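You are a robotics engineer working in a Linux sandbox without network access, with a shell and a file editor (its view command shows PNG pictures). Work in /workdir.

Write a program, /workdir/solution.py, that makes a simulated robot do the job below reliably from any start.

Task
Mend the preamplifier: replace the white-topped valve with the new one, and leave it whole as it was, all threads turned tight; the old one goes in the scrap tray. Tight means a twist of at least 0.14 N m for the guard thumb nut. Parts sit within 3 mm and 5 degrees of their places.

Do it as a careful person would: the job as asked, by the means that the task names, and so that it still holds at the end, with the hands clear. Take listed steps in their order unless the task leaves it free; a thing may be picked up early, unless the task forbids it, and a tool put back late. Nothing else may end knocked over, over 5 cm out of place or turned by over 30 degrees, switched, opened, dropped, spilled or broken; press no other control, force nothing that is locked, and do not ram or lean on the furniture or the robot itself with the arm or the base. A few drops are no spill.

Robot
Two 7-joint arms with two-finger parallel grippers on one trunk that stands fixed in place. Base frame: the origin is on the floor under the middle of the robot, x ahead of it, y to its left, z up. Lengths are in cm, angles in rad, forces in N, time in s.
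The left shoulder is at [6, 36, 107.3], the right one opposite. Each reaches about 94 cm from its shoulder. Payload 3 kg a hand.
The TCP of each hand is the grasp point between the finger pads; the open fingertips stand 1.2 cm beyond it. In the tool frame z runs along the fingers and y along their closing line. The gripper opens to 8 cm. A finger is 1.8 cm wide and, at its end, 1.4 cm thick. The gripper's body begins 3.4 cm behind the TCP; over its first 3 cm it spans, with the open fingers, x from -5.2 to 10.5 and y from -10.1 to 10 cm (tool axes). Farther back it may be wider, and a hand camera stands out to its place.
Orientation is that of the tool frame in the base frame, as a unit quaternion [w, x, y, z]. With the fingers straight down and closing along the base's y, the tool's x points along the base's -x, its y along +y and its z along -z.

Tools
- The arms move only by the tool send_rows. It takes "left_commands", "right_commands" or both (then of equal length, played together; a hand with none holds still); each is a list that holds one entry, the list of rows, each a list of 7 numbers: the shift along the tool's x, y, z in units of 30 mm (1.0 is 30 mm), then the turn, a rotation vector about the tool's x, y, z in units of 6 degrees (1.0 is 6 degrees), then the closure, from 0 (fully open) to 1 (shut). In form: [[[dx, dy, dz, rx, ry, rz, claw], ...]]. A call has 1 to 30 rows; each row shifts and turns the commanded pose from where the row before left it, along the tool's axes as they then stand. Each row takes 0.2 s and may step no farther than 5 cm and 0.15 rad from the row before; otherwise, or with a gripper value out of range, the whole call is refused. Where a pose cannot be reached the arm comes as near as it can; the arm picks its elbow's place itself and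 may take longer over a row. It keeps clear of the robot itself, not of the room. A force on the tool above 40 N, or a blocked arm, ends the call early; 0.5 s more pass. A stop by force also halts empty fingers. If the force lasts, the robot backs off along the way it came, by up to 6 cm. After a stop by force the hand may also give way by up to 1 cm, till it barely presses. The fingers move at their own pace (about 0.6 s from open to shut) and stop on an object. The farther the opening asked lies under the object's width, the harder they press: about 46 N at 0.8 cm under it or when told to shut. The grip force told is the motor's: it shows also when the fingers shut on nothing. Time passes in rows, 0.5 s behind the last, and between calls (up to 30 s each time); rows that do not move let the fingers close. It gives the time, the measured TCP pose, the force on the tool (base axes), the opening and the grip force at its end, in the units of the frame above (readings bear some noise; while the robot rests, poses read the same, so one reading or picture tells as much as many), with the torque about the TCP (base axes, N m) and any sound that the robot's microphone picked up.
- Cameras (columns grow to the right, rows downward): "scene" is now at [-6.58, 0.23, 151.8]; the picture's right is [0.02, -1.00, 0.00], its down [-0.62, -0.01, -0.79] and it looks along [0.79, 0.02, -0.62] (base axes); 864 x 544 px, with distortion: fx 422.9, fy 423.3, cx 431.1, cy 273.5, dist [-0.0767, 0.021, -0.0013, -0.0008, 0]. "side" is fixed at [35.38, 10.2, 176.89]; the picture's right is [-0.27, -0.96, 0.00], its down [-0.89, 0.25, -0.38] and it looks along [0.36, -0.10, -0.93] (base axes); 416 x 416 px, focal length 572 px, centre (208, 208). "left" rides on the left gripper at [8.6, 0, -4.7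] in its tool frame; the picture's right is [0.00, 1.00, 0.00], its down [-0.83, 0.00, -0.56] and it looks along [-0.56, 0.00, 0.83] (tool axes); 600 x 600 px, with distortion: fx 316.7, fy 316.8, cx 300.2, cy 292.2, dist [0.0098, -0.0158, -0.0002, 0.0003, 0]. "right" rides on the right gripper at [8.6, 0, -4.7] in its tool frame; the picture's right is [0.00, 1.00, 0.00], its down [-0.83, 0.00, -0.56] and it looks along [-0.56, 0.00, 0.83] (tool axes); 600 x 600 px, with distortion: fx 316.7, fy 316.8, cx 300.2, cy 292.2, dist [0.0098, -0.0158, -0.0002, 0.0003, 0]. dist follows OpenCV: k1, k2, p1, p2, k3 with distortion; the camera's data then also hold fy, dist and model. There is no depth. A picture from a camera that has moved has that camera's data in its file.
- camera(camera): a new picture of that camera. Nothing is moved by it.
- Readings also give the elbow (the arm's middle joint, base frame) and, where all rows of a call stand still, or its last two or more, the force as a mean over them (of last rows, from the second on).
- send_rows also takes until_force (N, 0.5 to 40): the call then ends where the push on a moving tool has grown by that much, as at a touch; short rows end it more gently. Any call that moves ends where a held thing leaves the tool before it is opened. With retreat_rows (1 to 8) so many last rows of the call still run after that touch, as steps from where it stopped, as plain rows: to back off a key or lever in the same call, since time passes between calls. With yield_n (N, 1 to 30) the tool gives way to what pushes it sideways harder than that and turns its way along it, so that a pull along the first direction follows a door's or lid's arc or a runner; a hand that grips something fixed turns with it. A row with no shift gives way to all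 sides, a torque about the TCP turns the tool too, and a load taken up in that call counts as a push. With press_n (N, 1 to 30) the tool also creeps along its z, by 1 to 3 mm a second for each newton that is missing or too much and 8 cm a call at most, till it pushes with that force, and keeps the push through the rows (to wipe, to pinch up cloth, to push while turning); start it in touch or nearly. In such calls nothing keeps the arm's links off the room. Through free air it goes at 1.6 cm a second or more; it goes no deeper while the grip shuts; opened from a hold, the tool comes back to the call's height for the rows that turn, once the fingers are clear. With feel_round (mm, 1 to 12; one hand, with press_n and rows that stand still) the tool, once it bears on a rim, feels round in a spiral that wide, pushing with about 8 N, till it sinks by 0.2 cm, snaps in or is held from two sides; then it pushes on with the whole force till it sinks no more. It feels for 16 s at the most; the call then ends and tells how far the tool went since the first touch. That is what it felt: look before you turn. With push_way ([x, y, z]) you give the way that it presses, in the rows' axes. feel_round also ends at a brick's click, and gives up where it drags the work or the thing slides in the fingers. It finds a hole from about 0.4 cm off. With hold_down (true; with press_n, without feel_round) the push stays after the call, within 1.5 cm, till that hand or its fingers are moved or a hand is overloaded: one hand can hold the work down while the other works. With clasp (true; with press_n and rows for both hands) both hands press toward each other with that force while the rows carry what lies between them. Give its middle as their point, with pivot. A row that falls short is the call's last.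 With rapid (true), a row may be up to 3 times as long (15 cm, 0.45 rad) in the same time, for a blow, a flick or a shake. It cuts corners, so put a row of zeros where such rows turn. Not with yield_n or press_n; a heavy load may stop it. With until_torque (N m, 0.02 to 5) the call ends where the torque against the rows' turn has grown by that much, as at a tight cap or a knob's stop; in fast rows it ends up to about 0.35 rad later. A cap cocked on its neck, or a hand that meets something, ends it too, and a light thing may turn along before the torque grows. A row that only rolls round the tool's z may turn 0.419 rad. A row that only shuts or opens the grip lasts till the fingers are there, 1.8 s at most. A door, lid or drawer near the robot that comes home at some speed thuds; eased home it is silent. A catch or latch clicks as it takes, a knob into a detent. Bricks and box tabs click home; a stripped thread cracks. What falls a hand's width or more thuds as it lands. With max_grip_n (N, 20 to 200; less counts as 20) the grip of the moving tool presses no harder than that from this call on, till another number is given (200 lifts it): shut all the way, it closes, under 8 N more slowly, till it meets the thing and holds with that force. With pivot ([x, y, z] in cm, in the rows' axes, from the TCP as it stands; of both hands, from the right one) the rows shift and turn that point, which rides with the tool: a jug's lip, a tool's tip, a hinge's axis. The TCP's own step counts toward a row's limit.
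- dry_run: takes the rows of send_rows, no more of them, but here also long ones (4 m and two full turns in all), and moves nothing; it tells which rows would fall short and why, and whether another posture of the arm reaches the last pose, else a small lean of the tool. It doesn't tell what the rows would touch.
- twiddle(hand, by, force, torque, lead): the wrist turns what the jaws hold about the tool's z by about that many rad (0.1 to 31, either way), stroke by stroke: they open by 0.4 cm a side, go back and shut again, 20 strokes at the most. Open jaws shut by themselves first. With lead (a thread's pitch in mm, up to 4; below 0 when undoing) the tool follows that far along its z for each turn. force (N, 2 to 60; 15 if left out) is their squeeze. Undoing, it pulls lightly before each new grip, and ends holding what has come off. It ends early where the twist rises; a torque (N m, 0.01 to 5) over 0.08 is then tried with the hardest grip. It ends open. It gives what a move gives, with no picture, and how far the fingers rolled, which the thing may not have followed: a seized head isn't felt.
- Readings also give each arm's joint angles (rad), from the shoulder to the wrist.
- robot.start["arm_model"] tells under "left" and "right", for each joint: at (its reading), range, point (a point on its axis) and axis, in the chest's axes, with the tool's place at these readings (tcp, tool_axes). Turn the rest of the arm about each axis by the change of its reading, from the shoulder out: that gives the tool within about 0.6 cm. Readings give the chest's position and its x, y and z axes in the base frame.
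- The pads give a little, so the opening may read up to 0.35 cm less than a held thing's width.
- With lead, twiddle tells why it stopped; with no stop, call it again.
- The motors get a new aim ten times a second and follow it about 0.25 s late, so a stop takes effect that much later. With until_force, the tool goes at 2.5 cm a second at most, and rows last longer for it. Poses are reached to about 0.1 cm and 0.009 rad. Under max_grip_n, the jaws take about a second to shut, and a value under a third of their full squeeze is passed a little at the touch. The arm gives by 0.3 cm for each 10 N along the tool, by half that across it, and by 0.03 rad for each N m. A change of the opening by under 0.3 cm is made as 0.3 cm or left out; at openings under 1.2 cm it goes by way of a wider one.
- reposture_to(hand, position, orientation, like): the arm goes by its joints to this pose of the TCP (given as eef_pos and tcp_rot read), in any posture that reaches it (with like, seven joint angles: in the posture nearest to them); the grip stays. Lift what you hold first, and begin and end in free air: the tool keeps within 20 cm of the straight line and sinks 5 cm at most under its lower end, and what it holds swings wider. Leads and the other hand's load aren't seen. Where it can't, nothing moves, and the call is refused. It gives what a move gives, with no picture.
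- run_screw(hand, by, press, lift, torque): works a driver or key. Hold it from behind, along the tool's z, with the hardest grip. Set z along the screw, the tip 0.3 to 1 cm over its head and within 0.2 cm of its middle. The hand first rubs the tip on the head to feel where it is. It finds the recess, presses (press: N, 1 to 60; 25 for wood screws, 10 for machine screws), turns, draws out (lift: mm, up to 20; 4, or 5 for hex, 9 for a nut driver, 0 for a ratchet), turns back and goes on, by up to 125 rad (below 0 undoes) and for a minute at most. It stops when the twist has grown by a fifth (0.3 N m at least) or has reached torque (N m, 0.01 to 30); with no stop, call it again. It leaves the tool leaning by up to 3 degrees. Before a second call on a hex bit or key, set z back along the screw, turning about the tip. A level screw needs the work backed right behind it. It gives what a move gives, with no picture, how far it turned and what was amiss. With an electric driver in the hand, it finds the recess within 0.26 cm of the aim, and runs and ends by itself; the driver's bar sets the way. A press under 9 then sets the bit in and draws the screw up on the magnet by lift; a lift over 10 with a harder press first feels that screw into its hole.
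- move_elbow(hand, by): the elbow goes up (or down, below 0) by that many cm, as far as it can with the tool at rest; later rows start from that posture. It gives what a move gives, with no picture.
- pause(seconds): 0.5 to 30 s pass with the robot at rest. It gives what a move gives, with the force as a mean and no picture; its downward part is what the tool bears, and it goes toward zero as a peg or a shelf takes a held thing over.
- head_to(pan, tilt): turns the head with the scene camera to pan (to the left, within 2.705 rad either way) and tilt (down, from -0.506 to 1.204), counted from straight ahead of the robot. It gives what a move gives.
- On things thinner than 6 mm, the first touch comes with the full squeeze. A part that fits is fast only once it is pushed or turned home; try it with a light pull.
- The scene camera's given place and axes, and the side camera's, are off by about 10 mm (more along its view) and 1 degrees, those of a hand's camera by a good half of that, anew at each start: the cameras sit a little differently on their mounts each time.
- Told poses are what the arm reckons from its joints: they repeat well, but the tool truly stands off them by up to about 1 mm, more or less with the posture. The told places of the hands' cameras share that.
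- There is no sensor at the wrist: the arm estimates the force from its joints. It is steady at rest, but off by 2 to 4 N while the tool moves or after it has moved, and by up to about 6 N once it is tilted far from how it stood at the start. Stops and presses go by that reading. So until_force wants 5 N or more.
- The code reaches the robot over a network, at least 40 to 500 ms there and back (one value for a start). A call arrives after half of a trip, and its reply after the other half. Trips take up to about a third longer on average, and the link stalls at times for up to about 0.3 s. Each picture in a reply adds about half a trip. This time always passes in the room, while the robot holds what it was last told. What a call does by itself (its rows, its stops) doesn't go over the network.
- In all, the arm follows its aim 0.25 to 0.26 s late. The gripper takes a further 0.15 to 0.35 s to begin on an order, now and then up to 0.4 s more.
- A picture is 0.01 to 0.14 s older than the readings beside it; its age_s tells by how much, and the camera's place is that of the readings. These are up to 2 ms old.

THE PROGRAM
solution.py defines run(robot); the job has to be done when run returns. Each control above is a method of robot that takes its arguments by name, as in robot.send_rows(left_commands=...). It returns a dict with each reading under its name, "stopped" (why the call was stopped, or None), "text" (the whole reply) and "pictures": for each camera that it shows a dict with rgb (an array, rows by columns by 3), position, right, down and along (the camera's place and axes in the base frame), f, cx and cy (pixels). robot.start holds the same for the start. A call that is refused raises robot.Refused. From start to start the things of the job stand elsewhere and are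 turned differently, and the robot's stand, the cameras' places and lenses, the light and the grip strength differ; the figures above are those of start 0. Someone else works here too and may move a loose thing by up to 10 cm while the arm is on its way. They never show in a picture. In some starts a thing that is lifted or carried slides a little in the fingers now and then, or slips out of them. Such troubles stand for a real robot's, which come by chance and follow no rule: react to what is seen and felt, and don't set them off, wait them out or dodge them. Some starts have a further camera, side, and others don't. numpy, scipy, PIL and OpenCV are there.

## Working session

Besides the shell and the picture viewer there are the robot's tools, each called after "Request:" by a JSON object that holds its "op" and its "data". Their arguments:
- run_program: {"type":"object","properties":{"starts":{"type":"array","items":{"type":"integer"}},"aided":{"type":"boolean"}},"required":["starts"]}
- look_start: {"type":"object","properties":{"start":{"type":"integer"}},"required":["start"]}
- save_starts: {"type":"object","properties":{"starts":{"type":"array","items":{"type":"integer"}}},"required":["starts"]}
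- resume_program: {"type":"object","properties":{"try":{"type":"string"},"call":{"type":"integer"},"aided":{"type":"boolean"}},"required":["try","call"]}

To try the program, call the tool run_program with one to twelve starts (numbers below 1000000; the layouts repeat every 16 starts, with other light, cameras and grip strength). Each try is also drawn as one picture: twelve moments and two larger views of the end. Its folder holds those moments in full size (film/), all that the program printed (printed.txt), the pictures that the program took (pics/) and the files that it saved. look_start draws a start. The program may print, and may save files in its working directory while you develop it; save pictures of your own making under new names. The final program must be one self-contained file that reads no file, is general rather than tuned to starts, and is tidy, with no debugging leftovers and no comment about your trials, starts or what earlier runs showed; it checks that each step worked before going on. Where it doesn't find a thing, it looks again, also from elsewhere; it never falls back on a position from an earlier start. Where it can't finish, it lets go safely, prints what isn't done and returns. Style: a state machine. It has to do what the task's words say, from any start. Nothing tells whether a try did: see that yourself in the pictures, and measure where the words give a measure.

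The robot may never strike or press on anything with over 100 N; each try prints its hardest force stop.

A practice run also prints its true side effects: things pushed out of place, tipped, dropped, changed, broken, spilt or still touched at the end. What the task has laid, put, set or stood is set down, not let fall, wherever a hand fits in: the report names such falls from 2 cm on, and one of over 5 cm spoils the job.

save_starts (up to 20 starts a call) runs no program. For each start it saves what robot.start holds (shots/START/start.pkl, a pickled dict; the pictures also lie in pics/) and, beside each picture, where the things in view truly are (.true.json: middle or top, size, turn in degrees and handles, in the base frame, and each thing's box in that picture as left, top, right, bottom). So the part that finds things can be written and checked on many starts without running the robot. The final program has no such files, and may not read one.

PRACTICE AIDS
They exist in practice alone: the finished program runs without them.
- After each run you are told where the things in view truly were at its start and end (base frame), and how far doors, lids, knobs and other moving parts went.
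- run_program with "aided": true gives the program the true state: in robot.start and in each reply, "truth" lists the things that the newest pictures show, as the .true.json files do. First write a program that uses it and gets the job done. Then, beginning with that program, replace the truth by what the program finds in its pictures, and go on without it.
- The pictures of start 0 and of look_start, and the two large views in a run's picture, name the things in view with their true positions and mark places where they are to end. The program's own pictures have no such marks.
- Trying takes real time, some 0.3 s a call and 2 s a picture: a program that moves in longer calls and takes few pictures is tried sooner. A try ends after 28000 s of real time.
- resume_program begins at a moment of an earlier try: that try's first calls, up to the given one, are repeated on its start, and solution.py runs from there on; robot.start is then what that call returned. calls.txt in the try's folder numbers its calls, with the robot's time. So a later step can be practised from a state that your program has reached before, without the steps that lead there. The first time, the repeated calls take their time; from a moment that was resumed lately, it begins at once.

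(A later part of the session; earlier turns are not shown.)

```bash
cd /workdir && sed -n 1,320p src/50_skills.py
```

```text
# ---------------------------------------------------------------- looking, taking and putting


class Grip(NamedTuple):
    """A way to hold a part: the hand's pose in the part's frame, and the width between the fingers.

    The fingers come down `slack` wider than that, and off that pose by `askew` where room is scarce.
    A grip that turns a part over tells as `rest` how it sets the part down.
    """
    pose: np.ndarray
    width: float
    cost: float = 0.0
    slack: float = 1.8
    askew: np.ndarray = np.eye(4)
    rest: np.ndarray = None

    @property
    def opening(self):
        return self.width + self.slack

    @property
    def approach(self):
        return self.pose @ self.askew


class Pinch:
    """A family of grips on a part as it rests: the pads meet between two points, with the hand at one of the yaws.

    A row of numbers picks one: the yaw, the share of the way between the points, the hand's lean and roll, where the
    part sits across and along the pads, and by what angle and distance the fingers come down askew.
    """

    def __init__(self, kind, width, a, b, yaws, roll=0, skew=7):
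        self.kind, self.width, self.ends, self.yaws = kind, width, np.array([a, b], float), yaws
        self.low, self.high = np.array([(0, 0, -45, -roll, -0.5, 0.1, -skew, -0.4), (0, 1, 80, roll, 0.5, 0.85, skew, 0.4)])
        self.samples = self.grips(np.array([(yaw, share, lean, 0, 0, 0.4, 0, 0) for yaw in yaws[::1 + len(yaws) // 12]
                                            for share, lean in ((0.5, 0), (0.15, 30), (0.85, 30))]))

    def grips(self, rows):
        yaw, share, lean, roll, across, short, skew, aside = rows.T
        upright = pose(self.ends[0] + np.outer(share, self.ends[1] - self.ends[0])) @ turn(EZ, yaw)
        hands = upright @ turn(EX, roll) @ turn(EY, lean) @ DOWN @ pose(np.outer(across, EX) - np.outer(short, EZ))
        lowest = lambda P: (hands[:, 2, :3] @ P.T).min(1) + hands[:, 2, 3]
        hands[:, 2, 3] += np.maximum(0, 0.15 - lowest(skin(finger_shapes(self.width), 9)))
        steep = lowest(HAND_SKIN) < 0.5
        rests = turn(EZ, yaw) @ turn(EY, np.clip(lean, -15, 45) - lean) @ turn(EZ, -yaw) @ self.kind.rest
        costs = np.abs(rows[:, 1:] - (0.5, 0, 0, 0, 0.3, 0, 0)) @ (0.2, 0.004, 0.01, 0.8, 0.6, 0.03, 0.6) + 0.5 * steep
        return [Grip(T, self.width, cost, 0.8, askew, rest if tipped else None) for T, cost, askew, rest, tipped
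                in zip(inv(self.kind.rest) @ hands, costs, turn(EZ, skew) @ pose(np.outer(aside, EY)), rests, steep)]


class Socket(NamedTuple):
    """How a part goes home: the depth that it sinks, and how it is turned (degrees) for each try."""
    depth: float
    turns: tuple = (0, 0, 0)


class Seat(NamedTuple):
    """A place on `base` that may catch a falling part, and the play that it has there (cm, degrees)."""
    base: Part
    local: np.ndarray
    play: tuple = (0.1, 0.1, 0.15, 0, 0, 0)

    @property
    def pose(self):
        return self.base.pose @ self.local


class Replan(Trouble):
    """Things have changed, and the step has to be thought out anew."""


def from_above(height, width, yaws=range(0, 360, 15), cost=0.0):
    return [Grip(shift(z=height) @ turn(EZ, yaw) @ DOWN, width, cost) for yaw in yaws]


def all_round(T, step=15):
    return [T @ turn(EZ, yaw) for yaw in range(0, 360, step)]


class Worker:
    """The two arms at the bench, with what they can do to any part."""

    def __init__(self, robot, parts):
        readings = dict(robot.start)
        self.arms = [Arm(robot, name, readings) for name in ("left", "right")]
        self.room = Room(self.arms, parts)
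        self.grips, self.way_out = {}, None

    def other(self, arm):
        return self.arms[1 - self.arms.index(arm)]

    def nearest_arm(self, p):
        return min(self.arms, key=lambda arm: np.linalg.norm(arm.shoulder - p))

    def riders(self, part):
        return [rider for rider in self.room.parts if rider.parent is part]

    def carried(self, part):
        """The bodies that ride on a part, in its own frame."""
        return [(rider.kind.shapes, rider.local) for rider in self.riders(part)]

    # ------------------------------------------------------------ moving about

    def travel(self, arm, goal, alone=True):
        """Takes the hand to a pose through free air; with `alone`, the other hand makes room first."""
        if alone and apart(self.other(arm).pose, self.other(arm).home)[0] > 3:
            self.go_home(self.other(arm))
        if self.room.clearance(arm, goal[None], arm.gap, self.room.burden(arm)).min() < -0.2:
            raise Trouble(f"the {arm.name} hand has no room where it is to go")
        poses = Trip(self.room, arm, goal).plan()
        if poses is None and (goal is arm.home or self.room.load(arm)):
            arm.play(self.room.wriggle(arm), until_force=2 * TOUCH)
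            poses = Trip(self.room, arm, goal).plan()
        if poses is None and goal is not arm.home:
            self.go_home(arm)
            poses = Trip(self.room, arm, goal).plan()
        if poses is None:
            raise Trouble(f"the {arm.name} arm has no free way")
        arm.follow(poses)
        far, angle = apart(arm.pose, goal)
        if far > 1.0 or angle > 3:
            raise Trouble(f"the {arm.name} arm fell short by {far:.1f} cm and {angle:.0f} degrees")

    def go_home(self, arm):
        self.travel(arm, arm.home, alone=False)
        if not self.room.load(arm) and np.abs(arm.reading("joint angles") - arm.home_joints).max() > 0.5:
            x, y, z, w = Rotation.from_matrix(arm.home[:3, :3]).as_quat()
            arm.call("reposture_to", hand=arm.name, position=arm.home[:3, 3].tolist(), orientation=[w, x, y, z],
                     like=arm.home_joints.tolist())

    def back_out(self):
        """Leaves a tight place by the way the hand came in."""
        if self.way_out:
            (arm, place), self.way_out = self.way_out, None
            arm.move(pose(place, arm.pose[:3, :3]), cm=1.0)

    # ------------------------------------------------------------ looking

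    def look(self, arm):
        """Takes a picture; it also shows how the hand's load sits in the fingers."""
        view = arm.picture()
        view.masks.append(self.other(arm).body)
        self.check_hold(arm, view)
        view.masks += [part.body for part in self.room.parts if part.parent in self.arms]
        view.sort_colours(self.room.wood, self.room.bodies())
        return view

    def gaze(self, arm, target, yaw, far=24.0, tilt=0.0, roll=0.0):
        """Looks at a point with the hand at about that yaw and tilt. Gives the view, or None if no pose will do."""
        outward, poses, costs = turn(EZ, heading(target - arm.shoulder)), [], []
        for more, farther, aside in itertools.product((0, 12, 24, 36), (0, 4, 9), (0, -20, 20)):
            lean = outward @ turn(EY, -tilt - more) @ turn(EX, roll) @ inv(outward)
            poses.append(pose(target) @ lean @ turn(EZ, yaw + aside) @ DOWN @ pose(-carry(MOUNT, (0, 0, far + farther))))
            costs.append(more / 40 + farther / 15 + abs(aside) / 40)
        rating = self.room.ease(arm, poses, arm.gap, 0, [self.other(arm)]) - costs
        clear = self.room.clearance(arm, np.array(poses), arm.gap, self.room.burden(arm), [self.other(arm)])
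        rating[clear.min(0) < 1.5] = -np.inf
        if rating.max() == -np.inf:
            return None
        self.travel(arm, poses[rating.argmax()])
        return self.look(arm)

    def vantage(self, arm, part):
        """A pose a short straight move away from which the camera sees enough of a part past the fingers and their load."""
        T, load = arm.pose, self.room.burden(arm)
        moves = carry(turn(EZ, heading((T @ MOUNT)[:3, 2])), lattice((0, -2, -4, -7, -10, 3), (0, -5, 5), (0, 3, -1)))
        poses = pose(moves) @ T
        P = (carry(part.pose, part.kind.skin[::3]) - poses[:, None, :3, 3]) @ T[:3, :3]
        Q = carry(inv(MOUNT), P)
        covered = hidden([(PALM + finger_shapes(arm.gap), np.eye(4)), load], MOUNT[:3, 3], P)
        share = ((np.abs(Q[..., :2]) < 0.85 * Q[..., 2:]).all(-1) & ~covered).mean(1)
        free = np.min([self.room.clearance(arm, pose(u * moves) @ T, arm.gap, load) for u in (0.3, 0.65, 1)], (0, 1))
        _, room, forearms = arm.chain.step(np.tile(arm.reading("joint angles"), (len(poses), 1)), poses)
        margins = np.array([free - 1.5, room - 0.1, self.room.forearm_room(arm, forearms), arm.elbow_room - arm.side * forearms[:, 0, 1]])
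        hazard = Hazard(self.room, arm).along(moves)
        rating = np.minimum(share, 0.6) - 0.006 * np.linalg.norm(moves, axis=1) - 0.04 * hazard
        return poses[np.where((margins >= np.minimum(margins[:, :1], 0)).all(0), rating, -np.inf).argmax()]

    def measure(self, views, part, spread=0.4, riders=(), rise=0.0):
        """Fits a standing part to the views. Gives its pose and how much of its outline the views bear out.

        `rise` allows for the camera's height being off, which would throw a close view out sideways.
        """
        group = [part, *riders]
        move, support = fit(views, [member.body for member in group], pose(part.middle),
                            (spread, spread, rise, 0, 0, 0 if part.kind.round else 8 * spread), self.room.bodies(group))
        return raised(move @ part.pose, -move[2, 3]), support

    def confirm(self, views, part, wanted=False):
        """Whether a part is still where it was; None if the views can't tell."""
        riders = self.riders(part)
        alike = resemblance(views, part.kind, part.pose, self.room.bodies([part, *riders]), [rider.body for rider in riders])
        if alike is None and not wanted:
            return None
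        T, support = self.measure(views, part, riders=riders)
        close = np.linalg.norm(views[0].eye[:3, 3] - part.middle) < 17
        if support * max(0.8 if alike is None else alike, 0.6 if close else 0.25) ** 0.5 > 0.3:
            part.pose = T
            return True
        return None if not wanted and alike > 0.35 else False

    def seek(self, views, part, radius=None, least=0.47):
        """Searches the views for a part, within `radius` of where it was or wherever the bench is free.

        One that has fallen may lie on another part, have toppled or be propped up on something.
        """
        places = self.room.places(0.5)
        if part.dropped:
            places = np.vstack([places, self.room.ledges([part])])
        places = places[np.linalg.norm((places - part.middle)[:, :2], axis=1) < radius if radius else self.room.vacant(places)]
        others, carried = self.room.bodies([part, *self.riders(part)]), self.carried(part)
        find = lambda kind: (kind, *search(views, kind, places, others, carried, 12 if part.dropped and not kind.propped else 7))
        finds = list(map(find, part.kinds if part.dropped else [part.kind]))
        if part.dropped and radius and max(rating for *_, rating in finds) < 0.62:
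            finds += map(find, PROPPED.get(part.kinds[0], ()))
        kind, T, rating = max(finds, key=lambda found: found[2])
        part.lost = rating < least
        if not part.lost:
            part.kind, part.pose = kind, T @ kind.nearest_likeness(T, part.local)
        return not part.lost

    def review(self, arm, wanted=None, view=None):
        """Brings all that a picture shows close by up to date."""
        view, moved = view or self.look(arm), []
        for part in self.room.parts:
            near = part.parent is None and part.known and np.linalg.norm(part.middle - view.eye[:3, 3]) < 35
            if near or part is wanted:
                before = part.middle
                if self.confirm([view], part, part is wanted) is False:
                    part.lost = part.dropped or not self.seek([view], part, 14)
                if part.lost or np.linalg.norm(part.middle - before) > 1.0:
                    moved.append(part.name)
        if moved:
            raise Replan(f"not where it was: the {', the '.join(moved)}")
        return view

    def take_stock(self, centre, views=()):
        """Looks the bench over till every loose part is accounted for, or all the ways to look are used up."""
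        loose, views = [part for part in self.room.parts if part.parent is None], list(views)
        for yaw, least in ((0, 0.47), (50, 0.44), (-50, 0.38)):
            for dy in (22, -22) if yaw or not views else ():
                lost = [part.middle for part in loose if part.lost and part.placed]
                target = centre + (0, dy, 0) if not (yaw and lost) else lost[0] * (1, 1, 0) + (0, dy / 4, self.room.height)
                arm = self.nearest_arm(target + (0, dy / 2, 0))
                views.append(self.gaze(arm, target, yaw * arm.side, 32, 10))
            views = [view for view in views if view]
            for part in loose:
                if views and not part.lost and self.confirm(views, part) is False:
                    part.lost = True
            for part in loose:
                if views and part.lost and part.placed:
                    part.dropped |= bool(yaw) and part.kinds[0] in (*TUMBLED, *PROPPED)
                    self.seek(views, part, 18, least)
                if views and part.lost and (yaw or not part.placed):
                    self.seek(views, part, None, least)
            if not any(part.lost for part in loose):
                break

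    def look_closely(self, target):
        arm = self.nearest_arm(target)
        return list(filter(None, [self.gaze(arm, target, yaw * arm.side, 21) for yaw in (0, -70)]))

    def rate_seat(self, views, part, seat):
        """How well the views bear out that a part sits in a seat, and its pose there."""
        T = seat.pose @ part.kind.nearest_likeness(seat.pose, part.pose)
        middle, play = T @ pose(part.kind.skin.mean(0)), np.array(seat.play)
        move, support = fit(views, [(part.kind.shapes, T)], middle, play, self.room.bodies())
        strayed = (np.abs((inv(middle) @ move @ middle)[:3, 3]) > 2 * play[:3] + 0.1).any()
        return 0.0 if strayed else support - 0.04 * np.count_nonzero(play[3:]), move @ T

    def look_below(self, part, seats):
        """Looks where a part fell, and first at the seats nearby that may have caught it. Gives the views."""
        off = lambda seat: np.linalg.norm((seat.pose[:3, 3] - part.middle)[:2])
        seats, views = sorted((seat for seat in seats if off(seat) < 10), key=off), []
        if seats:
            views = self.look_closely(carry(seats[0].pose, part.kind.middle))
        if views:
            rating, T, seat = max(((*self.rate_seat(views, part, seat), seat) for seat in seats), key=lambda found: found[0])
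            if rating > 0.55:
                part.attach(seat.base, T)
                return views
        return views + self.look_closely(part.middle)

    def need(self, *parts):
        missing = [part.base.name for part in parts if not part.known]
        if missing:
            raise Trouble(f"not to be found: the {', the '.join(missing)}")

    def drop(self, part):
        """Notes that a part has fallen, to somewhere below where it was."""
        spot, part.kind = part.middle, part.kinds[0]
        rest = part.kind.rest
        part.attach(None, pose((spot - carry(rest, part.kind.middle)) * (1, 1, 0) + self.room.height * EZ) @ rest)
        part.lost = part.dropped = True

    def check_hold(self, arm, view=None):
        """Makes sure that the hand still has its load and, with a view, measures how that sits in the fingers."""
        part = self.room.load(arm)
        if part is None:
            return
        if arm.gap < self.grips[part].width - 0.7:
            self.drop(part)
            raise Replan(f"the {part.name} slipped out of the fingers")
        if view is not None:
            part.local = pose(self.slide(arm, part, view)) @ part.local
            part.pull = arm.down

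    def slide(self, arm, part, view):
        """How far a load has slid along the finger pads. It goes the way it is pulled now, or was when last seen."""
        axes, best = frame((0, 0, 0), np.cross(EY, arm.down), EY, arm.down), (0.25, np.zeros(3))
        ways = [arm.down] + [part.pull] * (between(arm.down, part.pull) > 20)
        for guess in [np.zeros(3), *(far * way for way in ways for far in (0.7, 1.4, 2.1))]:
            about = arm.pose @ pose(guess) @ axes
            move, support = fit([view], [(part.kind.shapes, arm.pose @ pose(guess) @ part.local)], about,
                                (0.1, 0.1, 0.3, 1.5, 1.5, 1.5), self.room.bodies())
            slid = (inv(arm.pose @ axes) @ move @ about)[:3, 3]
            best = max(best, (support - 0.12 * guess.any(), slid), key=lambda option: option[0])
        return carry(axes, best[1] * (np.abs(best[1]) > (0.35, np.inf, 0.22)))
```

```bash
cd /workdir && sed -n 321,620p src/50_skills.py
```

```text
    def holds(self, part, grips):
        """Whether a part is in a hand by one of the grips."""
        return part.parent in self.arms and any(self.grips[part] is grip for grip in grips)

    def has_slid(self, part):
        """How far a held part is from where it was gripped."""
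        return np.linalg.norm((part.local @ self.grips[part].pose)[:3, 3])

    # ------------------------------------------------------------ taking

    def rate(self, arm, part, poses, grips, lift, joint_room=0.45):
        """How easily the arm gets at the part with each grip (rows), were it at each of the poses (columns)."""
        rating = np.full((len(grips), len(poses)), -np.inf)
        for opening in {grip.opening for grip in grips}:
            rows = [k for k, grip in enumerate(grips) if grip.opening == opening]
            hands = np.concatenate([np.array(poses) @ grips[k].approach for k in rows])
            rating[rows] = self.room.ease(arm, hands, opening, lift, [part, self.other(arm)], joint_room).reshape(len(rows), -1)
        return rating

    def suit(self, part, poses, ways):
        """How easily a part could be taken in the best of the ways (an arm and its grips), were it at each of the poses."""
        return np.max([self.rate(arm, part, poses, [grip], 4)[0] - grip.cost for arm, grips in ways for grip in grips], 0)

    def choose(self, part, grips, goals=(), arms=None, lifts=(4, 4), joint_room=0.45):
        """The best arm and grip to take a part with, such that it can be put at one of the goals; or None."""
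        self.need(part)
        best = -np.inf, None
        for arm in arms or self.arms:
            taking = self.rate(arm, part, [part.pose], grips, lifts[0], joint_room)[:, 0]
            usable = [grip for grip, rating in zip(grips, taking) if rating > -np.inf]
            taking = taking[taking > -np.inf]
            putting = self.rate(arm, part, goals, usable, lifts[1]).max(1) if len(goals) else taking
            for grip, a, b in zip(usable, taking, putting):
                effort = grip.cost + 0.002 * sum(apart(arm.pose, part.pose @ grip.pose)) + 0.1 * self.arms.index(arm)
                best = max(best, (min(a, b) + 0.3 * max(a, b) - effort, (arm, grip)), key=lambda option: option[0])
        return best[1]

    def roomiest(self, arm, part, pinches):
        """Searches the families for the grips that keep farthest from what lies round a part."""
        dice, grips = self.room.dice, []
        for pinch in pinches:
            tried = dice.uniform(pinch.low, pinch.high, (2400, 8))
            tried[:, 0] = dice.choice(pinch.yaws, len(tried))
            for scatter in np.geomspace(0.2, 0.015, 10):
                found = pinch.grips(tried)
                merit, hand = self.rate_pinches(arm, part, found)
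                best = np.argsort(-merit)[:30]
                if scatter < 0.1 and merit[best[-1]] > 0.35:
                    break
                varied = np.repeat(tried[best], 12, 0)
                varied[:, 1:] = np.clip(dice.normal(varied, scatter * (pinch.high - pinch.low)), pinch.low, pinch.high)[:, 1:]
                tried = np.vstack([tried[best], varied])
            grips += [found[k] for k in best if hand[k] > 0.4]
        return grips + [grip._replace(cost=grip.cost - 0.5, slack=1.8, askew=np.eye(4)) for grip in grips]

    def rate_pinches(self, arm, part, grips):
        """For grips of one width: a rating that goes by their tightest spot, and the room of the hand's body."""
        hands = part.pose @ np.array([grip.approach for grip in grips])
        free = lambda poses: self.room.clearance(arm, poses, grips[0].opening, spare=[part, *self.arms])
        hand, fingers = np.minimum(free(hands), free(raised(hands, 3)))
        hand = np.minimum(hand, gaps([(HAND, np.eye(4))], hands, carry(part.pose, part.kind.skin))[0] + 0.2)
        tightest = np.minimum(hand - 0.4, fingers)
        merit = np.minimum(tightest, 0.4) + (0.05 * np.minimum(hand, 2.5) - [0.15 * grip.cost for grip in grips]) * np.clip(tightest / 0.2, 0.2, 1)
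        best = np.argsort(-merit)[:600]
        room, forearms = arm.reach(hands[best], 3)
        merit[best] += 5 * ((room > 0.15) & (self.room.forearm_room(arm, forearms) > 0.5))
        return merit - 5, hand

    def reach_for(self, arm, part, grip, lift=4):
        """Brings the open fingers round a part. Where they come near the bench, they feel for it and keep just off it."""
        arm.jaws(grip.opening)
        self.travel(arm, raised(part.pose @ grip.approach, lift))
        view = self.review(arm, part.base)
        if part.parent:
            T, support = self.measure([view], part, 0.15)
            if support > 0.25:
                part.pose = T
        arm.settle(raised(part.pose @ grip.approach, lift))
        self.way_out = arm, arm.pose[:3, 3]
        tips = carry(part.pose @ grip.approach, skin(finger_shapes(grip.opening), 9))[:, 2].min()
        short = max(0, self.room.height + 0.5 - tips)
        arm.creep(raised(part.pose @ grip.approach, short))
        views = [self.look(arm)] + ([view] if grip.slack > 1 else [])
        T, support = self.measure(views, part, 0.12 if grip.slack > 1 else 0.3, rise=0.1)
        if support < 0.2:
            self.drop(part)
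            raise Trouble(f"the {part.name} is not between the fingers")
        part.pose = T
        hand = part.pose @ grip.pose if grip.slack > 1 else raised(arm.pose, -short)
        if short:
            arm.feel(raised(hand, -0.2), 0.1)
            hand = raised(hand, max(0, arm.pose[2, 3] + 0.2 - hand[2, 3]))
            arm.move(hand)
        arm.settle(hand)

    def close_on(self, arm, part, grip):
        """Shuts the fingers, which square the part up between them."""
        arm.jaws(0)
        if abs(arm.gap - grip.width) > 0.45:
            gap = arm.gap
            arm.jaws(grip.opening)
            raise Trouble(f"the fingers shut to {gap:.1f} cm, which is not the {part.name}")
        off = inv(arm.pose) @ part.pose @ grip.pose
        part.attach(arm, arm.pose @ twist(np.r_[off[:3, 3] * (1, 0, 1), rotvec(off) * EY]) @ inv(grip.pose))
        self.grips[part], part.kind, part.pull = grip, part.kind.level, arm.down

    def lift(self, arm, height):
        """Draws the load straight up, gently at first."""
        start, self.way_out = arm.pose, (arm, arm.pose[:3, 3] + height * EZ)
        arm.move(raised(start, min(height, 2.4)), cm=0.3)
        self.way_out = None
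        if height > 2.4:
            arm.move(raised(start, height), cm=1.0)
        self.look(arm)

    def take(self, part, grips, goals=(), arms=None, lifts=(4, 4)):
        """Gets a part into a hand, unless it is there. Gives the arm, or None if no grip will do."""
        if part.parent in self.arms:
            return part.parent
        choice = self.choose(part, grips, goals, arms, lifts)
        if choice is None:
            return None
        arm, grip = choice
        self.reach_for(arm, part, grip, min(lifts[0], 5))
        self.close_on(arm, part, grip)
        self.lift(arm, lifts[0])
        return arm

    # ------------------------------------------------------------ putting

    def best_goal(self, part, goals, lift, costs=0.0, joint_room=0.45):
        arm, hands = part.parent, np.array(goals) @ inv(part.local)
        turning = np.array([apart(arm.pose, hand)[1] for hand in hands])
        rating = self.room.ease(arm, hands, self.grips[part].opening, lift, [self.other(arm)], joint_room) - costs - 0.002 * turning
        return goals[rating.argmax()] if rating.max() > -np.inf else None

    def let_go(self, part, parent, T, lift):
        arm = part.parent
        arm.jaws(self.grips[part].opening)
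        part.attach(parent, T)
        self.way_out = arm, arm.pose[:3, 3] + lift * EZ
        self.back_out()

    def free_place(self, part, rest, keep_from, merit):
        """The best pose at which to set a held part down on the bench, or None."""
        arm, places = part.parent, self.room.places(2.0, 2.5)
        places = places[np.linalg.norm(places - arm.shoulder, axis=1) < 88]
        goals = np.concatenate([pose(places) @ turn(EZ, yaw) @ rest for yaw in range(0, 360, 30)])
        free = gaps([(part.kind.shapes, np.eye(4))], goals, self.room.obstacles(arm, self.arms))[0]
        corners = goals[:, None, :3, :3] @ skin(part.kind.shapes, 20)[..., None]
        inset = self.room.inset(corners[..., 0] + goals[:, None, :3, 3]).min(1)
        costs = (0.2 * np.tile(Hazard(self.room, arm).along(places + 6 * EZ - part.middle), 12) - np.minimum(free, 4) / 2 - np.minimum(inset, 4.5) / 3
                 + sum(np.maximum(0, room - np.linalg.norm((goals[:, :3, 3] - p)[:, :2], axis=1)) / 3 for p, room in keep_from))
        order = [k for k in np.argsort(costs) if free[k] > 1.0 and inset[k] > 0.8]
        for first in range(0, len(order), 400):
            some = order[first:first + 400]
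            goal = self.best_goal(part, raised(goals[some], 0.15), 4, costs[some] - (merit(goals[some]) if merit else 0))
            if goal is not None:
                return raised(goal, -0.15)
        return None

    def park(self, part, keep_from=(), merit=None):
        """Sets a held part down on a free place of the bench.

        `keep_from` lists points with the room that they need, and `merit` rates poses for what is to come.
        """
        arm, rest = part.parent, self.grips[part].rest
        goal = None if rest is None else self.free_place(part, resting(rest, part.kind.skin), keep_from, None)
        turned = goal is not None
        if not turned:
            goal = self.free_place(part, part.kind.rest, keep_from, merit)
        if goal is None:
            raise Trouble(f"there is no room to set the {part.name} down")
        self.travel(arm, raised(goal @ inv(part.local), 4))
        view = self.review(arm)
        under = np.vstack([part.kind.border(goal), carry(goal, part.kind.skin) * (1, 1, 0) + self.room.height * EZ])
        under = under[view.shows(under, self.room.bodies())]
        if len(under) > 10 and view.tint("wood", under, lambda image: cv2.dilate(image, np.ones((13, 13)))).mean() < 0.8:
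            raise Trouble(f"the place for the {part.name} is not free")
        self.way_out = arm, arm.pose[:3, 3]
        arm.creep(raised(goal @ inv(part.local), 0.7))
        self.set_down(part, goal)
        self.let_go(part, None, pose((part.pose[:3, 3] - goal[:3, 3]) * (1, 1, 0)) @ goal, 4)
        if turned:
            self.drop(part)

    def set_down(self, part, goal):
        arm = part.parent
        for _ in range(3):
            touched = arm.feel(raised(goal @ inv(part.local), -0.6), 0.15)
            self.check_hold(arm)
            if not touched or part.pose[2, 3] - goal[2, 3] < 0.3:
                return
            self.look(arm)
        raise Trouble(f"the {part.name} does not come down to its place")

    def line_up(self, part, base, local, height):
        """Looks at `base` afresh and holds a part at a height over its place there."""
        arm = part.parent
        hand = lambda: base.pose @ local @ inv(part.local)
        self.travel(arm, raised(hand(), height + 1.6))
        arm.settle(self.vantage(arm, base), 0.5)
        T, support = self.measure([self.review(arm, base)], base, 0.1)
        if support > 0.3:
            base.pose = T
        arm.settle(raised(hand(), height + 1.6), 0.5)
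        self.way_out = arm, arm.pose[:3, 3]
        arm.settle(raised(hand(), height), 0.06)

    def sink(self, part, goal, within):
        """Lowers a held part; where it lands on a rim, it feels round for the way in. Tells whether it went down."""
        arm = part.parent
        height = lambda: part.pose[2, 3] - goal[2, 3]
        for _ in range(4):
            before = height()
            arm.feel(raised(arm.pose, -height() - 0.5))
            for step in (lambda: arm.press(8, 5), lambda: self.look(arm), lambda: arm.press(9, 2, feel_round=4)):
                self.check_hold(arm)
                if height() < within:
                    return True
                step()
            self.check_hold(arm)
            if height() < within or height() > before - 0.25:
                break
        return height() < within

    def feel_in(self, part, base, local, socket):
        """Lowers a held part into its place on `base`, and gives its pose there."""
        self.need(base)
        for yaw in socket.turns:
            self.line_up(part, base, local @ turn(EZ, yaw), socket.depth + 0.4)
            if self.sink(part, base.pose @ local, min(socket.depth / 2, 0.5)):
                return base.pose @ local
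            self.back_out()
        raise Trouble(f"the {part.name} does not go into its place")

    def snap_home(self, part, forces):
        """Pushes a held part straight down till its push fit takes."""
        arm = part.parent
        for force in forces:
            arm.press(force, 8)
            if "snap" in arm.readings["text"]:
                return
        raise Trouble(f"the {part.name} does not snap home")

    def plan_drag(self, arm, part, grips, bearings):
        """How to bear on a part and where to draw it, such that one of the grips gains room: (rating, bearing, move)."""
        spare, shares = [part, *self.arms], np.linspace(0, 1, 5)
        rating = self.rate(arm, part, [part.pose], bearings, 2)[:, 0] - [bearing.cost for bearing in bearings]
        bearings = [bearings[k] for k in np.argsort(-rating)[:40] if rating[k] > -np.inf]
        if not bearings:
            return -np.inf, None, None
        moves = np.vstack([circle((0, 0, 0), far, far / 3.5)[0] for far in (2, 3.5, 5)])
        things = self.room.obstacles(arm, spare)
        free = [gaps([(part.kind.shapes, np.eye(4))], pose(u * moves) @ part.pose, things)[0] for u in shares]
        inset = self.room.inset(carry(part.pose, part.kind.skin) + np.vstack([moves, 0 * EX])[:, None]).min(1)
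        room = [self.room.clearance(arm, pose(moves) @ part.pose @ grip.pose, grip.opening, spare=spare) for grip in grips]
        room = np.minimum(np.array(room), 1.2).sum(1)
        gain = (room.max(0) + room.mean(0)) / 3 + np.minimum(inset[:-1], 3) / 8 - 0.03 * np.linalg.norm(moves, axis=1)
        gain[(np.min(free, 0) < np.minimum(free[0], 0.4) - 0.15) | (inset[:-1] < min(1, inset[-1]))] = -np.inf
        rating = np.min([self.rate(arm, part, pose(u * moves) @ part.pose, bearings, 2) for u in shares[::2]], 0) / 2 + 2 * gain
        rating -= [[bearing.cost] for bearing in bearings]
        row, column = np.unravel_index(rating.argmax(), rating.shape)
        return rating.max(), bearings[row], moves[column]

    def drag(self, part, grips, bearings):
        """Bears on a hemmed-in part with the fingertips and draws it to where one of the grips has room."""
        rating, bearing, move, arm = max(((*self.plan_drag(arm, part, grips, bearings), arm) for arm in self.arms),
                                         key=lambda plan: plan[0])
        if rating == -np.inf:
            raise Trouble(f"the {part.name} can't be reached")
        hand = lambda height: raised(part.pose @ bearing.pose, height)
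        arm.jaws(bearing.opening)
        self.travel(arm, hand(2))
        self.review(arm, part)
        arm.settle(hand(2))
        self.way_out = arm, arm.pose[:3, 3]
        arm.creep(hand(0.5))
        arm.feel(hand(-0.9), 0.1)
        arm.press(7, 3)
        height = arm.pose[2, 3]
        for _ in range(5):
            if arm.pose[2, 3] > height - 0.4:
                arm.press(7, 5, move / 5)
        part.pose, part.lost = pose(move) @ part.pose, True
        self.way_out = arm, np.r_[arm.pose[:2, 3], height + 2]
        self.back_out()
        arm.jaws(5)
```

```bash
cd /workdir && sed -n 1,300p src/60_job.py
```

```text
# ---------------------------------------------------------------- the job


def crosswise(z, pitch, roll=0.0, short=0.2, flip=0, cost=0.0, slack=0.8):
    """A grip from above across a lying valve, z along it.

    The hand leans to the pins by `pitch`; unless it is flipped round, its camera is on the dome's side.
    """
    T = frame((0, 0, z), EZ, -EY, EX) @ turn(EX, roll) @ turn(EY, pitch) @ turn(EZ, flip) @ shift(z=-short)
    return Grip(T, 2.75, cost, slack)


def astride(z, gap, pitch, roll, spin, cost=0.0):
    """The parted fingertips set on a lying valve: one on either side of its top or, spun round, both along it."""
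    over = np.sqrt((1.53 if z < 3.4 else 1.39) ** 2 - (gap / 2 * np.cos(np.radians(spin))) ** 2)
    T = crosswise(z, 0, roll, short=over).pose @ turn(EY, pitch) @ shift(0.9 * np.sign(pitch), 0, -1.2) @ turn(EZ, spin)
    return Grip(T, gap, cost + abs(roll) / 15 + abs(pitch) / 60 + 2.2 - gap, 0.0)


def bearings_on(kind, points):
    """Ways to set the fingertips, side by side, on points on top of a part as it rests."""
    return [Grip(inv(kind.rest) @ pose(point) @ turn(EZ, yaw) @ turn(EY, lean) @ DOWN @ shift(0.9 * np.sign(lean), 0, -1.2),
                 0.4, abs(lean) / 60 + np.linalg.norm(point[:2]) / 10, 0.0)
            for point, yaw, lean in itertools.product(points, range(0, 360, 15), (-20, 0, 20, 40))]


def upending(z, width, spin, lie, taking, putting):
    """A grip across a round part that has toppled by `lie` degrees. The hand takes it at one lean and sets it down at
    another, which turns it by about a quarter; it settles by itself for what is left of that."""
    T = shift(z=z) @ turn(EZ, spin) @ turn(EY, taking - lie) @ DOWN @ shift(0.2, 0, -0.66)
    return Grip(T, width, rest=turn(EY, lie + putting - taking) @ turn(EZ, -spin) @ shift(z=-z))


NUT_GRIPS = from_above(1.6, 2.05)
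PLATE_GRIPS = from_above(1.35, 4.36, (90, 270))
SHIELD_GRIPS = from_above(6.2, 3.85) + from_above(7.5, 3.85, cost=0.6) + from_above(8.3, 3.85, cost=1.5)
VALVE_GRIPS = from_above(6.1, 2.75, range(0, 360, 10))
VALVE_BY_TOP = from_above(6.1, 2.75, [180])[0]
VALVE_BY_BASE = Grip(frame((-0.5, 0, 2.4), -EZ, EY, EX), 3.08, 1.0)
VALVE_CROSSWISE = [crosswise(z, pitch, flip=flip, cost=cost + 0.1 * abs(z - 5.9) + 0.3 * (slack < 1), slack=slack)
                   for z in (5.3, 5.9, 6.7) for slack in (1.8, 0.8)
                   for pitch, flip, cost in ((-12, 0, 0.0), (0, 0, 0.1), (-46, 180, 0.4))]
PINCHES = [Pinch(VALVE, 2.9, (-2.4, 0, 1.65), (2.8, 0, 1.43), (0, 180), roll=20),
           Pinch(NUT, 2.05, (0, 0, 1.0), (0, 0, 1.0), range(0, 360, 3), roll=15),
           Pinch(UPTURNED_NUT, 2.05, (0, 0, 0.6), (0, 0, 0.6), range(0, 360, 3), roll=15),
           Pinch(LYING_NUT, 2.05, (0.1, 0, 1.05), (0.1, 0, 1.05), (0, 180), roll=20, skew=18),
           Pinch(LYING_NUT, 1.5, (-0.1, 0, 1.05), (-0.1, 0, 1.05), (90, 270), roll=12, skew=12),
           Pinch(PLATE, 4.36, (0, -5, 0.6), (0, 5, 0.6), (90, 270)),
           Pinch(SHIELD, 3.85, (0, 0, 3), (0, 0, 7.5), range(0, 360, 3)),
           Pinch(LYING_SHIELD, 3.85, (-3.2, 0, 1.92), (3.2, 0, 1.92), (0, 180), roll=20)]
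BEARINGS = {VALVE: [astride(z, gap, *angles, max(0, 2.8 - z)) for z in (1.9, 2.3, 2.8, 4.4, 6.2) for gap in (1.4, 2.2)
                    for angles in itertools.product(range(-42, 49, 6), range(-18, 19, 6), (0, 180))]
            + [astride(5.2, 1.4, 0, roll, spin, 2.0) for roll in (-22, -11, 0, 11, 22) for spin in (90, 270)],
            NUT: bearings_on(NUT, [(0, 0, 1.51)]), UPTURNED_NUT: bearings_on(UPTURNED_NUT, [(0, 0, 1.51)]),
            LYING_NUT: bearings_on(LYING_NUT, [(0.1, 0, 2.1)]),
            PLATE: bearings_on(PLATE, lattice([0], (-2.5, 2.5, -5, 5), [0.98])),
            LYING_SHIELD: bearings_on(LYING_SHIELD, lattice((0, -2.5, 2.5), [0], [3.84]))}
UPENDING = {LYING_NUT: [upending(0.95, 2.05, 0, 90, 52, -20), upending(0.95, 2.05, 180, -90, -20, 52)],
            UPTURNED_NUT: [upending(0.5, 2.05, spin, 180, *leans) for spin in range(0, 360, 30) for leans in ((52, -20), (-20, 52))],
            LYING_SHIELD: [upending(7, 3.85, 0, 90, 46, -44), upending(7, 3.85, 180, -90, -20, 70)]}

ON_STUD = Socket(0.6)
OVER_STUDS = Socket(2.1, (0, 0.7, -0.7, 1.4, -1.4))
OVER_VALVE = Socket(8.4)
INTO_SOCKET = Socket(1.4, (0, 14, -14))
INTO_HOLDER = Socket(1.4)
THREAD, PITCH_MM, TIGHT = 0.5, 0.8, 0.22


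class State(Enum):
    SURVEY = "find the parts"
    STAND_VALVE = "stand the new valve in the holder"
    UNDO_NUTS = "undo the thumb nuts"
    LIFT_PLATE = "take off the guard plate"
    LIFT_SHIELD = "take off the shield"
    SCRAP_VALVE = "put the old valve in the scrap tray"
    FIT_VALVE = "fit the new valve"
    FIT_SHIELD = "put the shield back"
    FIT_PLATE = "put the guard plate back"
    TIGHTEN_NUTS = "tighten the thumb nuts"
    INSPECT = "check the work"
    DONE = "done"


class Job(Worker):
    """The state machine. Each state's method does what is still missing of its step and names the next state."""

    def __init__(self, robot):
        self.amp, self.tray, self.holder = Part("preamplifier", AMP), Part("scrap tray", TRAY), Part("holder", HOLDER)
        self.new, self.old = Part("new valve", VALVE), Part("old valve", VALVE, self.amp, shift(z=4.6))
        self.shield = Part("shield", SHIELD, self.amp, shift(z=CHASSIS_TOP))
        self.plate = Part("guard plate", PLATE, self.amp, shift(z=13.42))
        self.nuts = [Part(f"{name} nut", NUT, self.amp, shift(0, y, 14.4)) for name, y in (("left", STUD_Y), ("right", -STUD_Y))]
        self.fast, self.refused = set(), robot.Refused
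        super().__init__(robot, [self.amp, self.tray, self.holder, self.new, self.old, self.shield, self.plate, *self.nuts])

    def run(self, state=State.SURVEY):
        visits, trouble = Counter(), None
        while state is not State.DONE:
            visits[state] += 1
            self.room.whim = 0.12 * max(0, visits[state] - 3)
            if visits[state] > 15:
                break
            try:
                if trouble:
                    self.recover(state, trouble)
                state, trouble = getattr(self, state.name.lower())(), None
            except (Trouble, self.refused) as error:
                print(f"Trying to {state.value}: {error}")
                trouble = error
        self.finish(state)

    def seats(self, part):
        """Where a part may come to sit when it falls."""
        if part in (self.old, self.new):
            taken = [valve.parent for valve in (self.old, self.new)]
            return [seat for seat in (Seat(self.holder, IN_HOLDER), Seat(self.amp, self.old.seat)) if seat.base not in taken]
        if part is self.shield:
            others = [(shift(y=y) @ part.seat, (0.35, 0.35, 0.1, 0, 0, 0)) for y in (-STUD_Y, STUD_Y)]
        elif part is self.plate:
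            others = [(raised(part.seat, 1.4), (0.4, 0.6, 0.6, 7, 7, 5))]
        else:
            others = [(raised(part.seat, THREAD), Seat._field_defaults["play"]), (raised(part.seat, 1.1), (0.3, 0.3, 0.1, 8, 8, 0))]
        return [Seat(self.amp, part.seat), *(Seat(self.amp, *other) for other in others)]

    def sits(self, part, within):
        """Whether a part is in its own place on the preamplifier, or at most that far above it."""
        return part.parent is self.amp and np.linalg.norm((part.local - part.seat)[:3, 3]) < within

    def recover(self, state, trouble):
        """Gets the hands free and finds out where things are now."""
        for arm in self.arms:
            with suppress(Replan):
                self.check_hold(arm)
            if not self.room.load(arm) and arm.claw == 1:
                arm.jaws(max(arm.gap + 1.8, 3.9))
        self.back_out()
        if state is State.SURVEY or isinstance(trouble, Replan) and not any(part.lost for part in self.room.parts):
            return
        self.try_each(self.put_in_seat, self.put_on_bench)
        for valve in self.riders(self.holder) if self.holder.lost and self.room.whim else ():
            self.drop(valve)
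        missing = [part for part in self.room.parts if part.lost]
        views = [view for part in missing if part.dropped for view in self.look_below(part, self.seats(part))]
        self.holder.kind = FULL_HOLDER if self.riders(self.holder) else HOLDER
        self.take_stock(self.amp.pose[:3, 3], views)
        for part in missing:
            if part.dropped and part.known:
                part.lost = True
                views = self.look_closely(part.middle)
                if views:
                    self.seek(views, part, 4, 0.38)

    def try_each(self, *steps):
        for arm, step in itertools.product(self.arms, steps):
            with suppress(Trouble, self.refused):
                self.back_out()
                step(arm)
        self.back_out()

    def finish(self, state):
        """Sets down whatever is held, clears the hands and tells what is left to do."""
        with suppress(Trouble, self.refused):
            self.try_each(self.put_in_seat, self.put_on_bench, self.put_on_bench, self.lower_load, self.go_home)
        left = [step.value for step in itertools.dropwhile(lambda step: step is not state, State)][:-1]
        print("Not done: " + "; ".join(left) if left else "The preamplifier is mended.")

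    def put_in_seat(self, arm):
        """Stands a valve that is held by its top in the holder or the socket."""
        part = self.room.load(arm)
        upright = part and part.kind is VALVE and self.grips[part].pose[2, 2] < -0.99
        for base, local, _ in self.seats(part) if upright else ():
            goal = self.best_goal(part, all_round(base.pose @ local, 15 if base is self.holder else 360), 4)
            if base.known and goal is not None:
                return self.let_go(part, base, self.feel_in(part, base, inv(base.pose) @ goal, INTO_HOLDER), 5)

    def put_on_bench(self, arm):
        if self.room.load(arm):
            self.set_aside(self.room.load(arm))

    def lower_load(self, arm):
        part = self.room.load(arm)
        if part and self.room.inset(part.middle) > 2 and arm.feel(raised(arm.pose, self.room.height - arm.pose[2, 3]), 0.4):
            self.let_go(part, None, None, 6)

    # ------------------------------------------------------------ finding the parts

    def pair(self, arm, T):
        views = []
        for y in (-2.5, 2.5):
            self.travel(arm, T @ shift(y=y))
            views.append(arm.picture())
        return views

    def find_amp(self):
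        """Finds the bench and the preamplifier on it, roughly. Gives the arm that saw it and its pictures."""
        for arm, y in zip(self.arms * 2, (18, -12, 42, -40)):
            pair = self.pair(arm, pose((50, y, 120)) @ turn(EY, -15) @ DOWN)
            with suppress(Trouble):
                self.room.chart([pair], pair)
                places = lattice(np.arange(0, 45, 0.5), np.arange(-35, 35, 0.5), [0]) + (*arm.pose[:2, 3], self.room.height)
                T, rating = search(pair, AMP, places, [], self.carried(self.amp))
                if rating > 0.4:
                    self.amp.attach(None, T)
                    return arm, pair
        raise Trouble("the preamplifier is not in sight")

    def calibrate(self, views, spread):
        """Learns from views all round the preamplifier how their camera sits on the hand, and where that truly is."""
        camera = views[0].camera
        for _ in range(3):
            bodies = [part.body for part in (self.amp, *self.riders(self.amp))]
            move, support = fit(views, bodies, self.amp.pose, (0.6, 0.6, spread, 0, 0, 1.5), camera=camera)
            self.amp.pose = move @ self.amp.pose
            if support > 0.48:
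                return
            camera.fix = np.eye(4)
        raise Trouble("the views of the preamplifier do not agree")

    def survey(self):
        for part in self.room.parts:
            part.lost = part.parent is None
        first, pair = self.find_amp()
        pairs, rounds, heights = [pair], [], []
        for arm in (first, self.other(first)):
            aside = min(27, arm.side_room - 17.5 - arm.side * self.amp.pose[1, 3]) * arm.side
            pairs.append(self.pair(arm, pose(self.amp.pose[:3, 3] + (-9, aside, 29)) @ turn(EY, -10) @ DOWN))
            views = [view for pair in pairs for view in pair if view.camera is arm.camera]
            for yaw, tilt, roll, far in ((0, 25, 0, 23), (70, 0, 0, 18), (0, 0, -20, 23), (-70, 0, 0, 18), (-130, 0, 0, 23)):
                views.append(self.gaze(arm, carry(self.amp.pose, (1, 0, 9)), yaw * arm.side, far, tilt, roll * arm.side))
            rounds.append([view for view in views if view])
            self.calibrate(rounds[-1], 0.6)
            heights.append(self.amp.pose[2, 3])
        self.amp.local[2, 3] = np.mean(heights)
        for views in rounds[::-1]:
            self.calibrate(views, 0)
        views = rounds[0] + rounds[1]
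        self.room.chart(pairs, views, np.mean(heights))
        self.take_stock(self.amp.pose[:3, 3], [pair[0] for pair in pairs[1:]] + views[5:9:2])
        self.need(*self.room.parts)
        self.room.chart(pairs, views, np.mean(heights))
        return State.STAND_VALVE

    # ------------------------------------------------------------ the valves

    def pick_up(self, part):
        """Gets a part that lies about into a hand by any grip. One that is hemmed in has to be drawn out first."""
        self.need(part)
        pinches = [pinch for pinch in PINCHES if pinch.kind is part.kind.level]
        for arm in sorted(self.arms, key=lambda arm: np.linalg.norm(arm.shoulder - part.middle)):
            if part.parent or self.take(part, self.roomiest(arm, part, pinches), arms=[arm], lifts=(3, 0)):
                return
        self.drag(part, [grip for pinch in pinches for grip in pinch.samples], BEARINGS.get(part.kind.level, []))
        raise Replan(f"the {part.name} had to be drawn out")

    def set_aside(self, part):
        self.park(part, [(self.tray.middle, 15), (self.holder.middle, 9)])

    def hand_over(self, valve, grip):
        """Passes a valve from one hand to the other: one holds its top and the other its base."""
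        giver, taker = valve.parent, self.other(valve.parent)
        upper = taker if grip is VALVE_BY_TOP else giver
        valve.pose = giver.pose @ inv(self.grips[valve].pose) if grip is VALVE_BY_TOP else valve.pose
        if grip is VALVE_BY_BASE:
            valve.local = valve.local @ turn(EZ, heading(inv(valve.local)[:3, 0]))
        places = lattice(np.arange(-14, 7, 3), np.arange(-32, 13, 4), (4, 6, 9, 12, 18, 24)) + self.amp.pose[:3, 3]
        meetings = np.concatenate([pose(places) @ turn(EY, -lean) @ turn(EX, -tilt * upper.side) @ turn(EZ, 90 * upper.side)
                                   for lean in (0, 25) for tilt in (35, 50)])
        rating = -6 * Hazard(self.room, giver).at(meetings) - (meetings[:, 2, 3] - self.room.height) / 16
        rating[gaps([(VALVE.shapes, np.eye(4))], meetings, self.room.obstacles(giver, self.arms))[0] < 3] = -np.inf
        for arm, T, gap in ((giver, inv(valve.local) @ shift(z=-6), grip.opening), (giver, inv(valve.local), giver.gap),
                            (taker, grip.pose @ shift(z=-7), grip.opening), (taker, grip.pose, grip.opening)):
            usable = rating > -np.inf
            if usable.any():
                rating[usable] += self.room.ease(arm, meetings[usable] @ T, gap, 0, [valve, *self.arms]) / 2
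        if rating.max() == -np.inf:
            raise Trouble("the hands can't meet")
        self.travel(giver, meetings[rating.argmax()] @ inv(valve.local))
        taker.jaws(grip.opening)
        self.travel(taker, valve.pose @ grip.pose @ shift(z=-7), alone=False)
        self.look(giver)
        taker.settle(valve.pose @ grip.pose @ shift(z=-7))
        self.way_out = taker, taker.pose[:3, 3]
        taker.creep(valve.pose @ grip.pose)
        opening = self.grips[valve].opening
        self.close_on(taker, valve, grip)
        giver.jaws(opening)
        self.way_out = giver, carry(giver.pose, (0, 0, -6))
        self.back_out()
        self.look(taker)

    def into_holder(self, goals):
        self.holder.kind = HOLDER
        goal = self.best_goal(self.new, goals, 4)
        if goal is None:
            self.set_aside(self.new)
            raise Replan("the holder can't be reached with that grip")
        goal = self.feel_in(self.new, self.holder, inv(self.holder.pose) @ goal, INTO_HOLDER)
        self.let_go(self.new, self.holder, goal, 5)
        self.holder.kind = FULL_HOLDER
```

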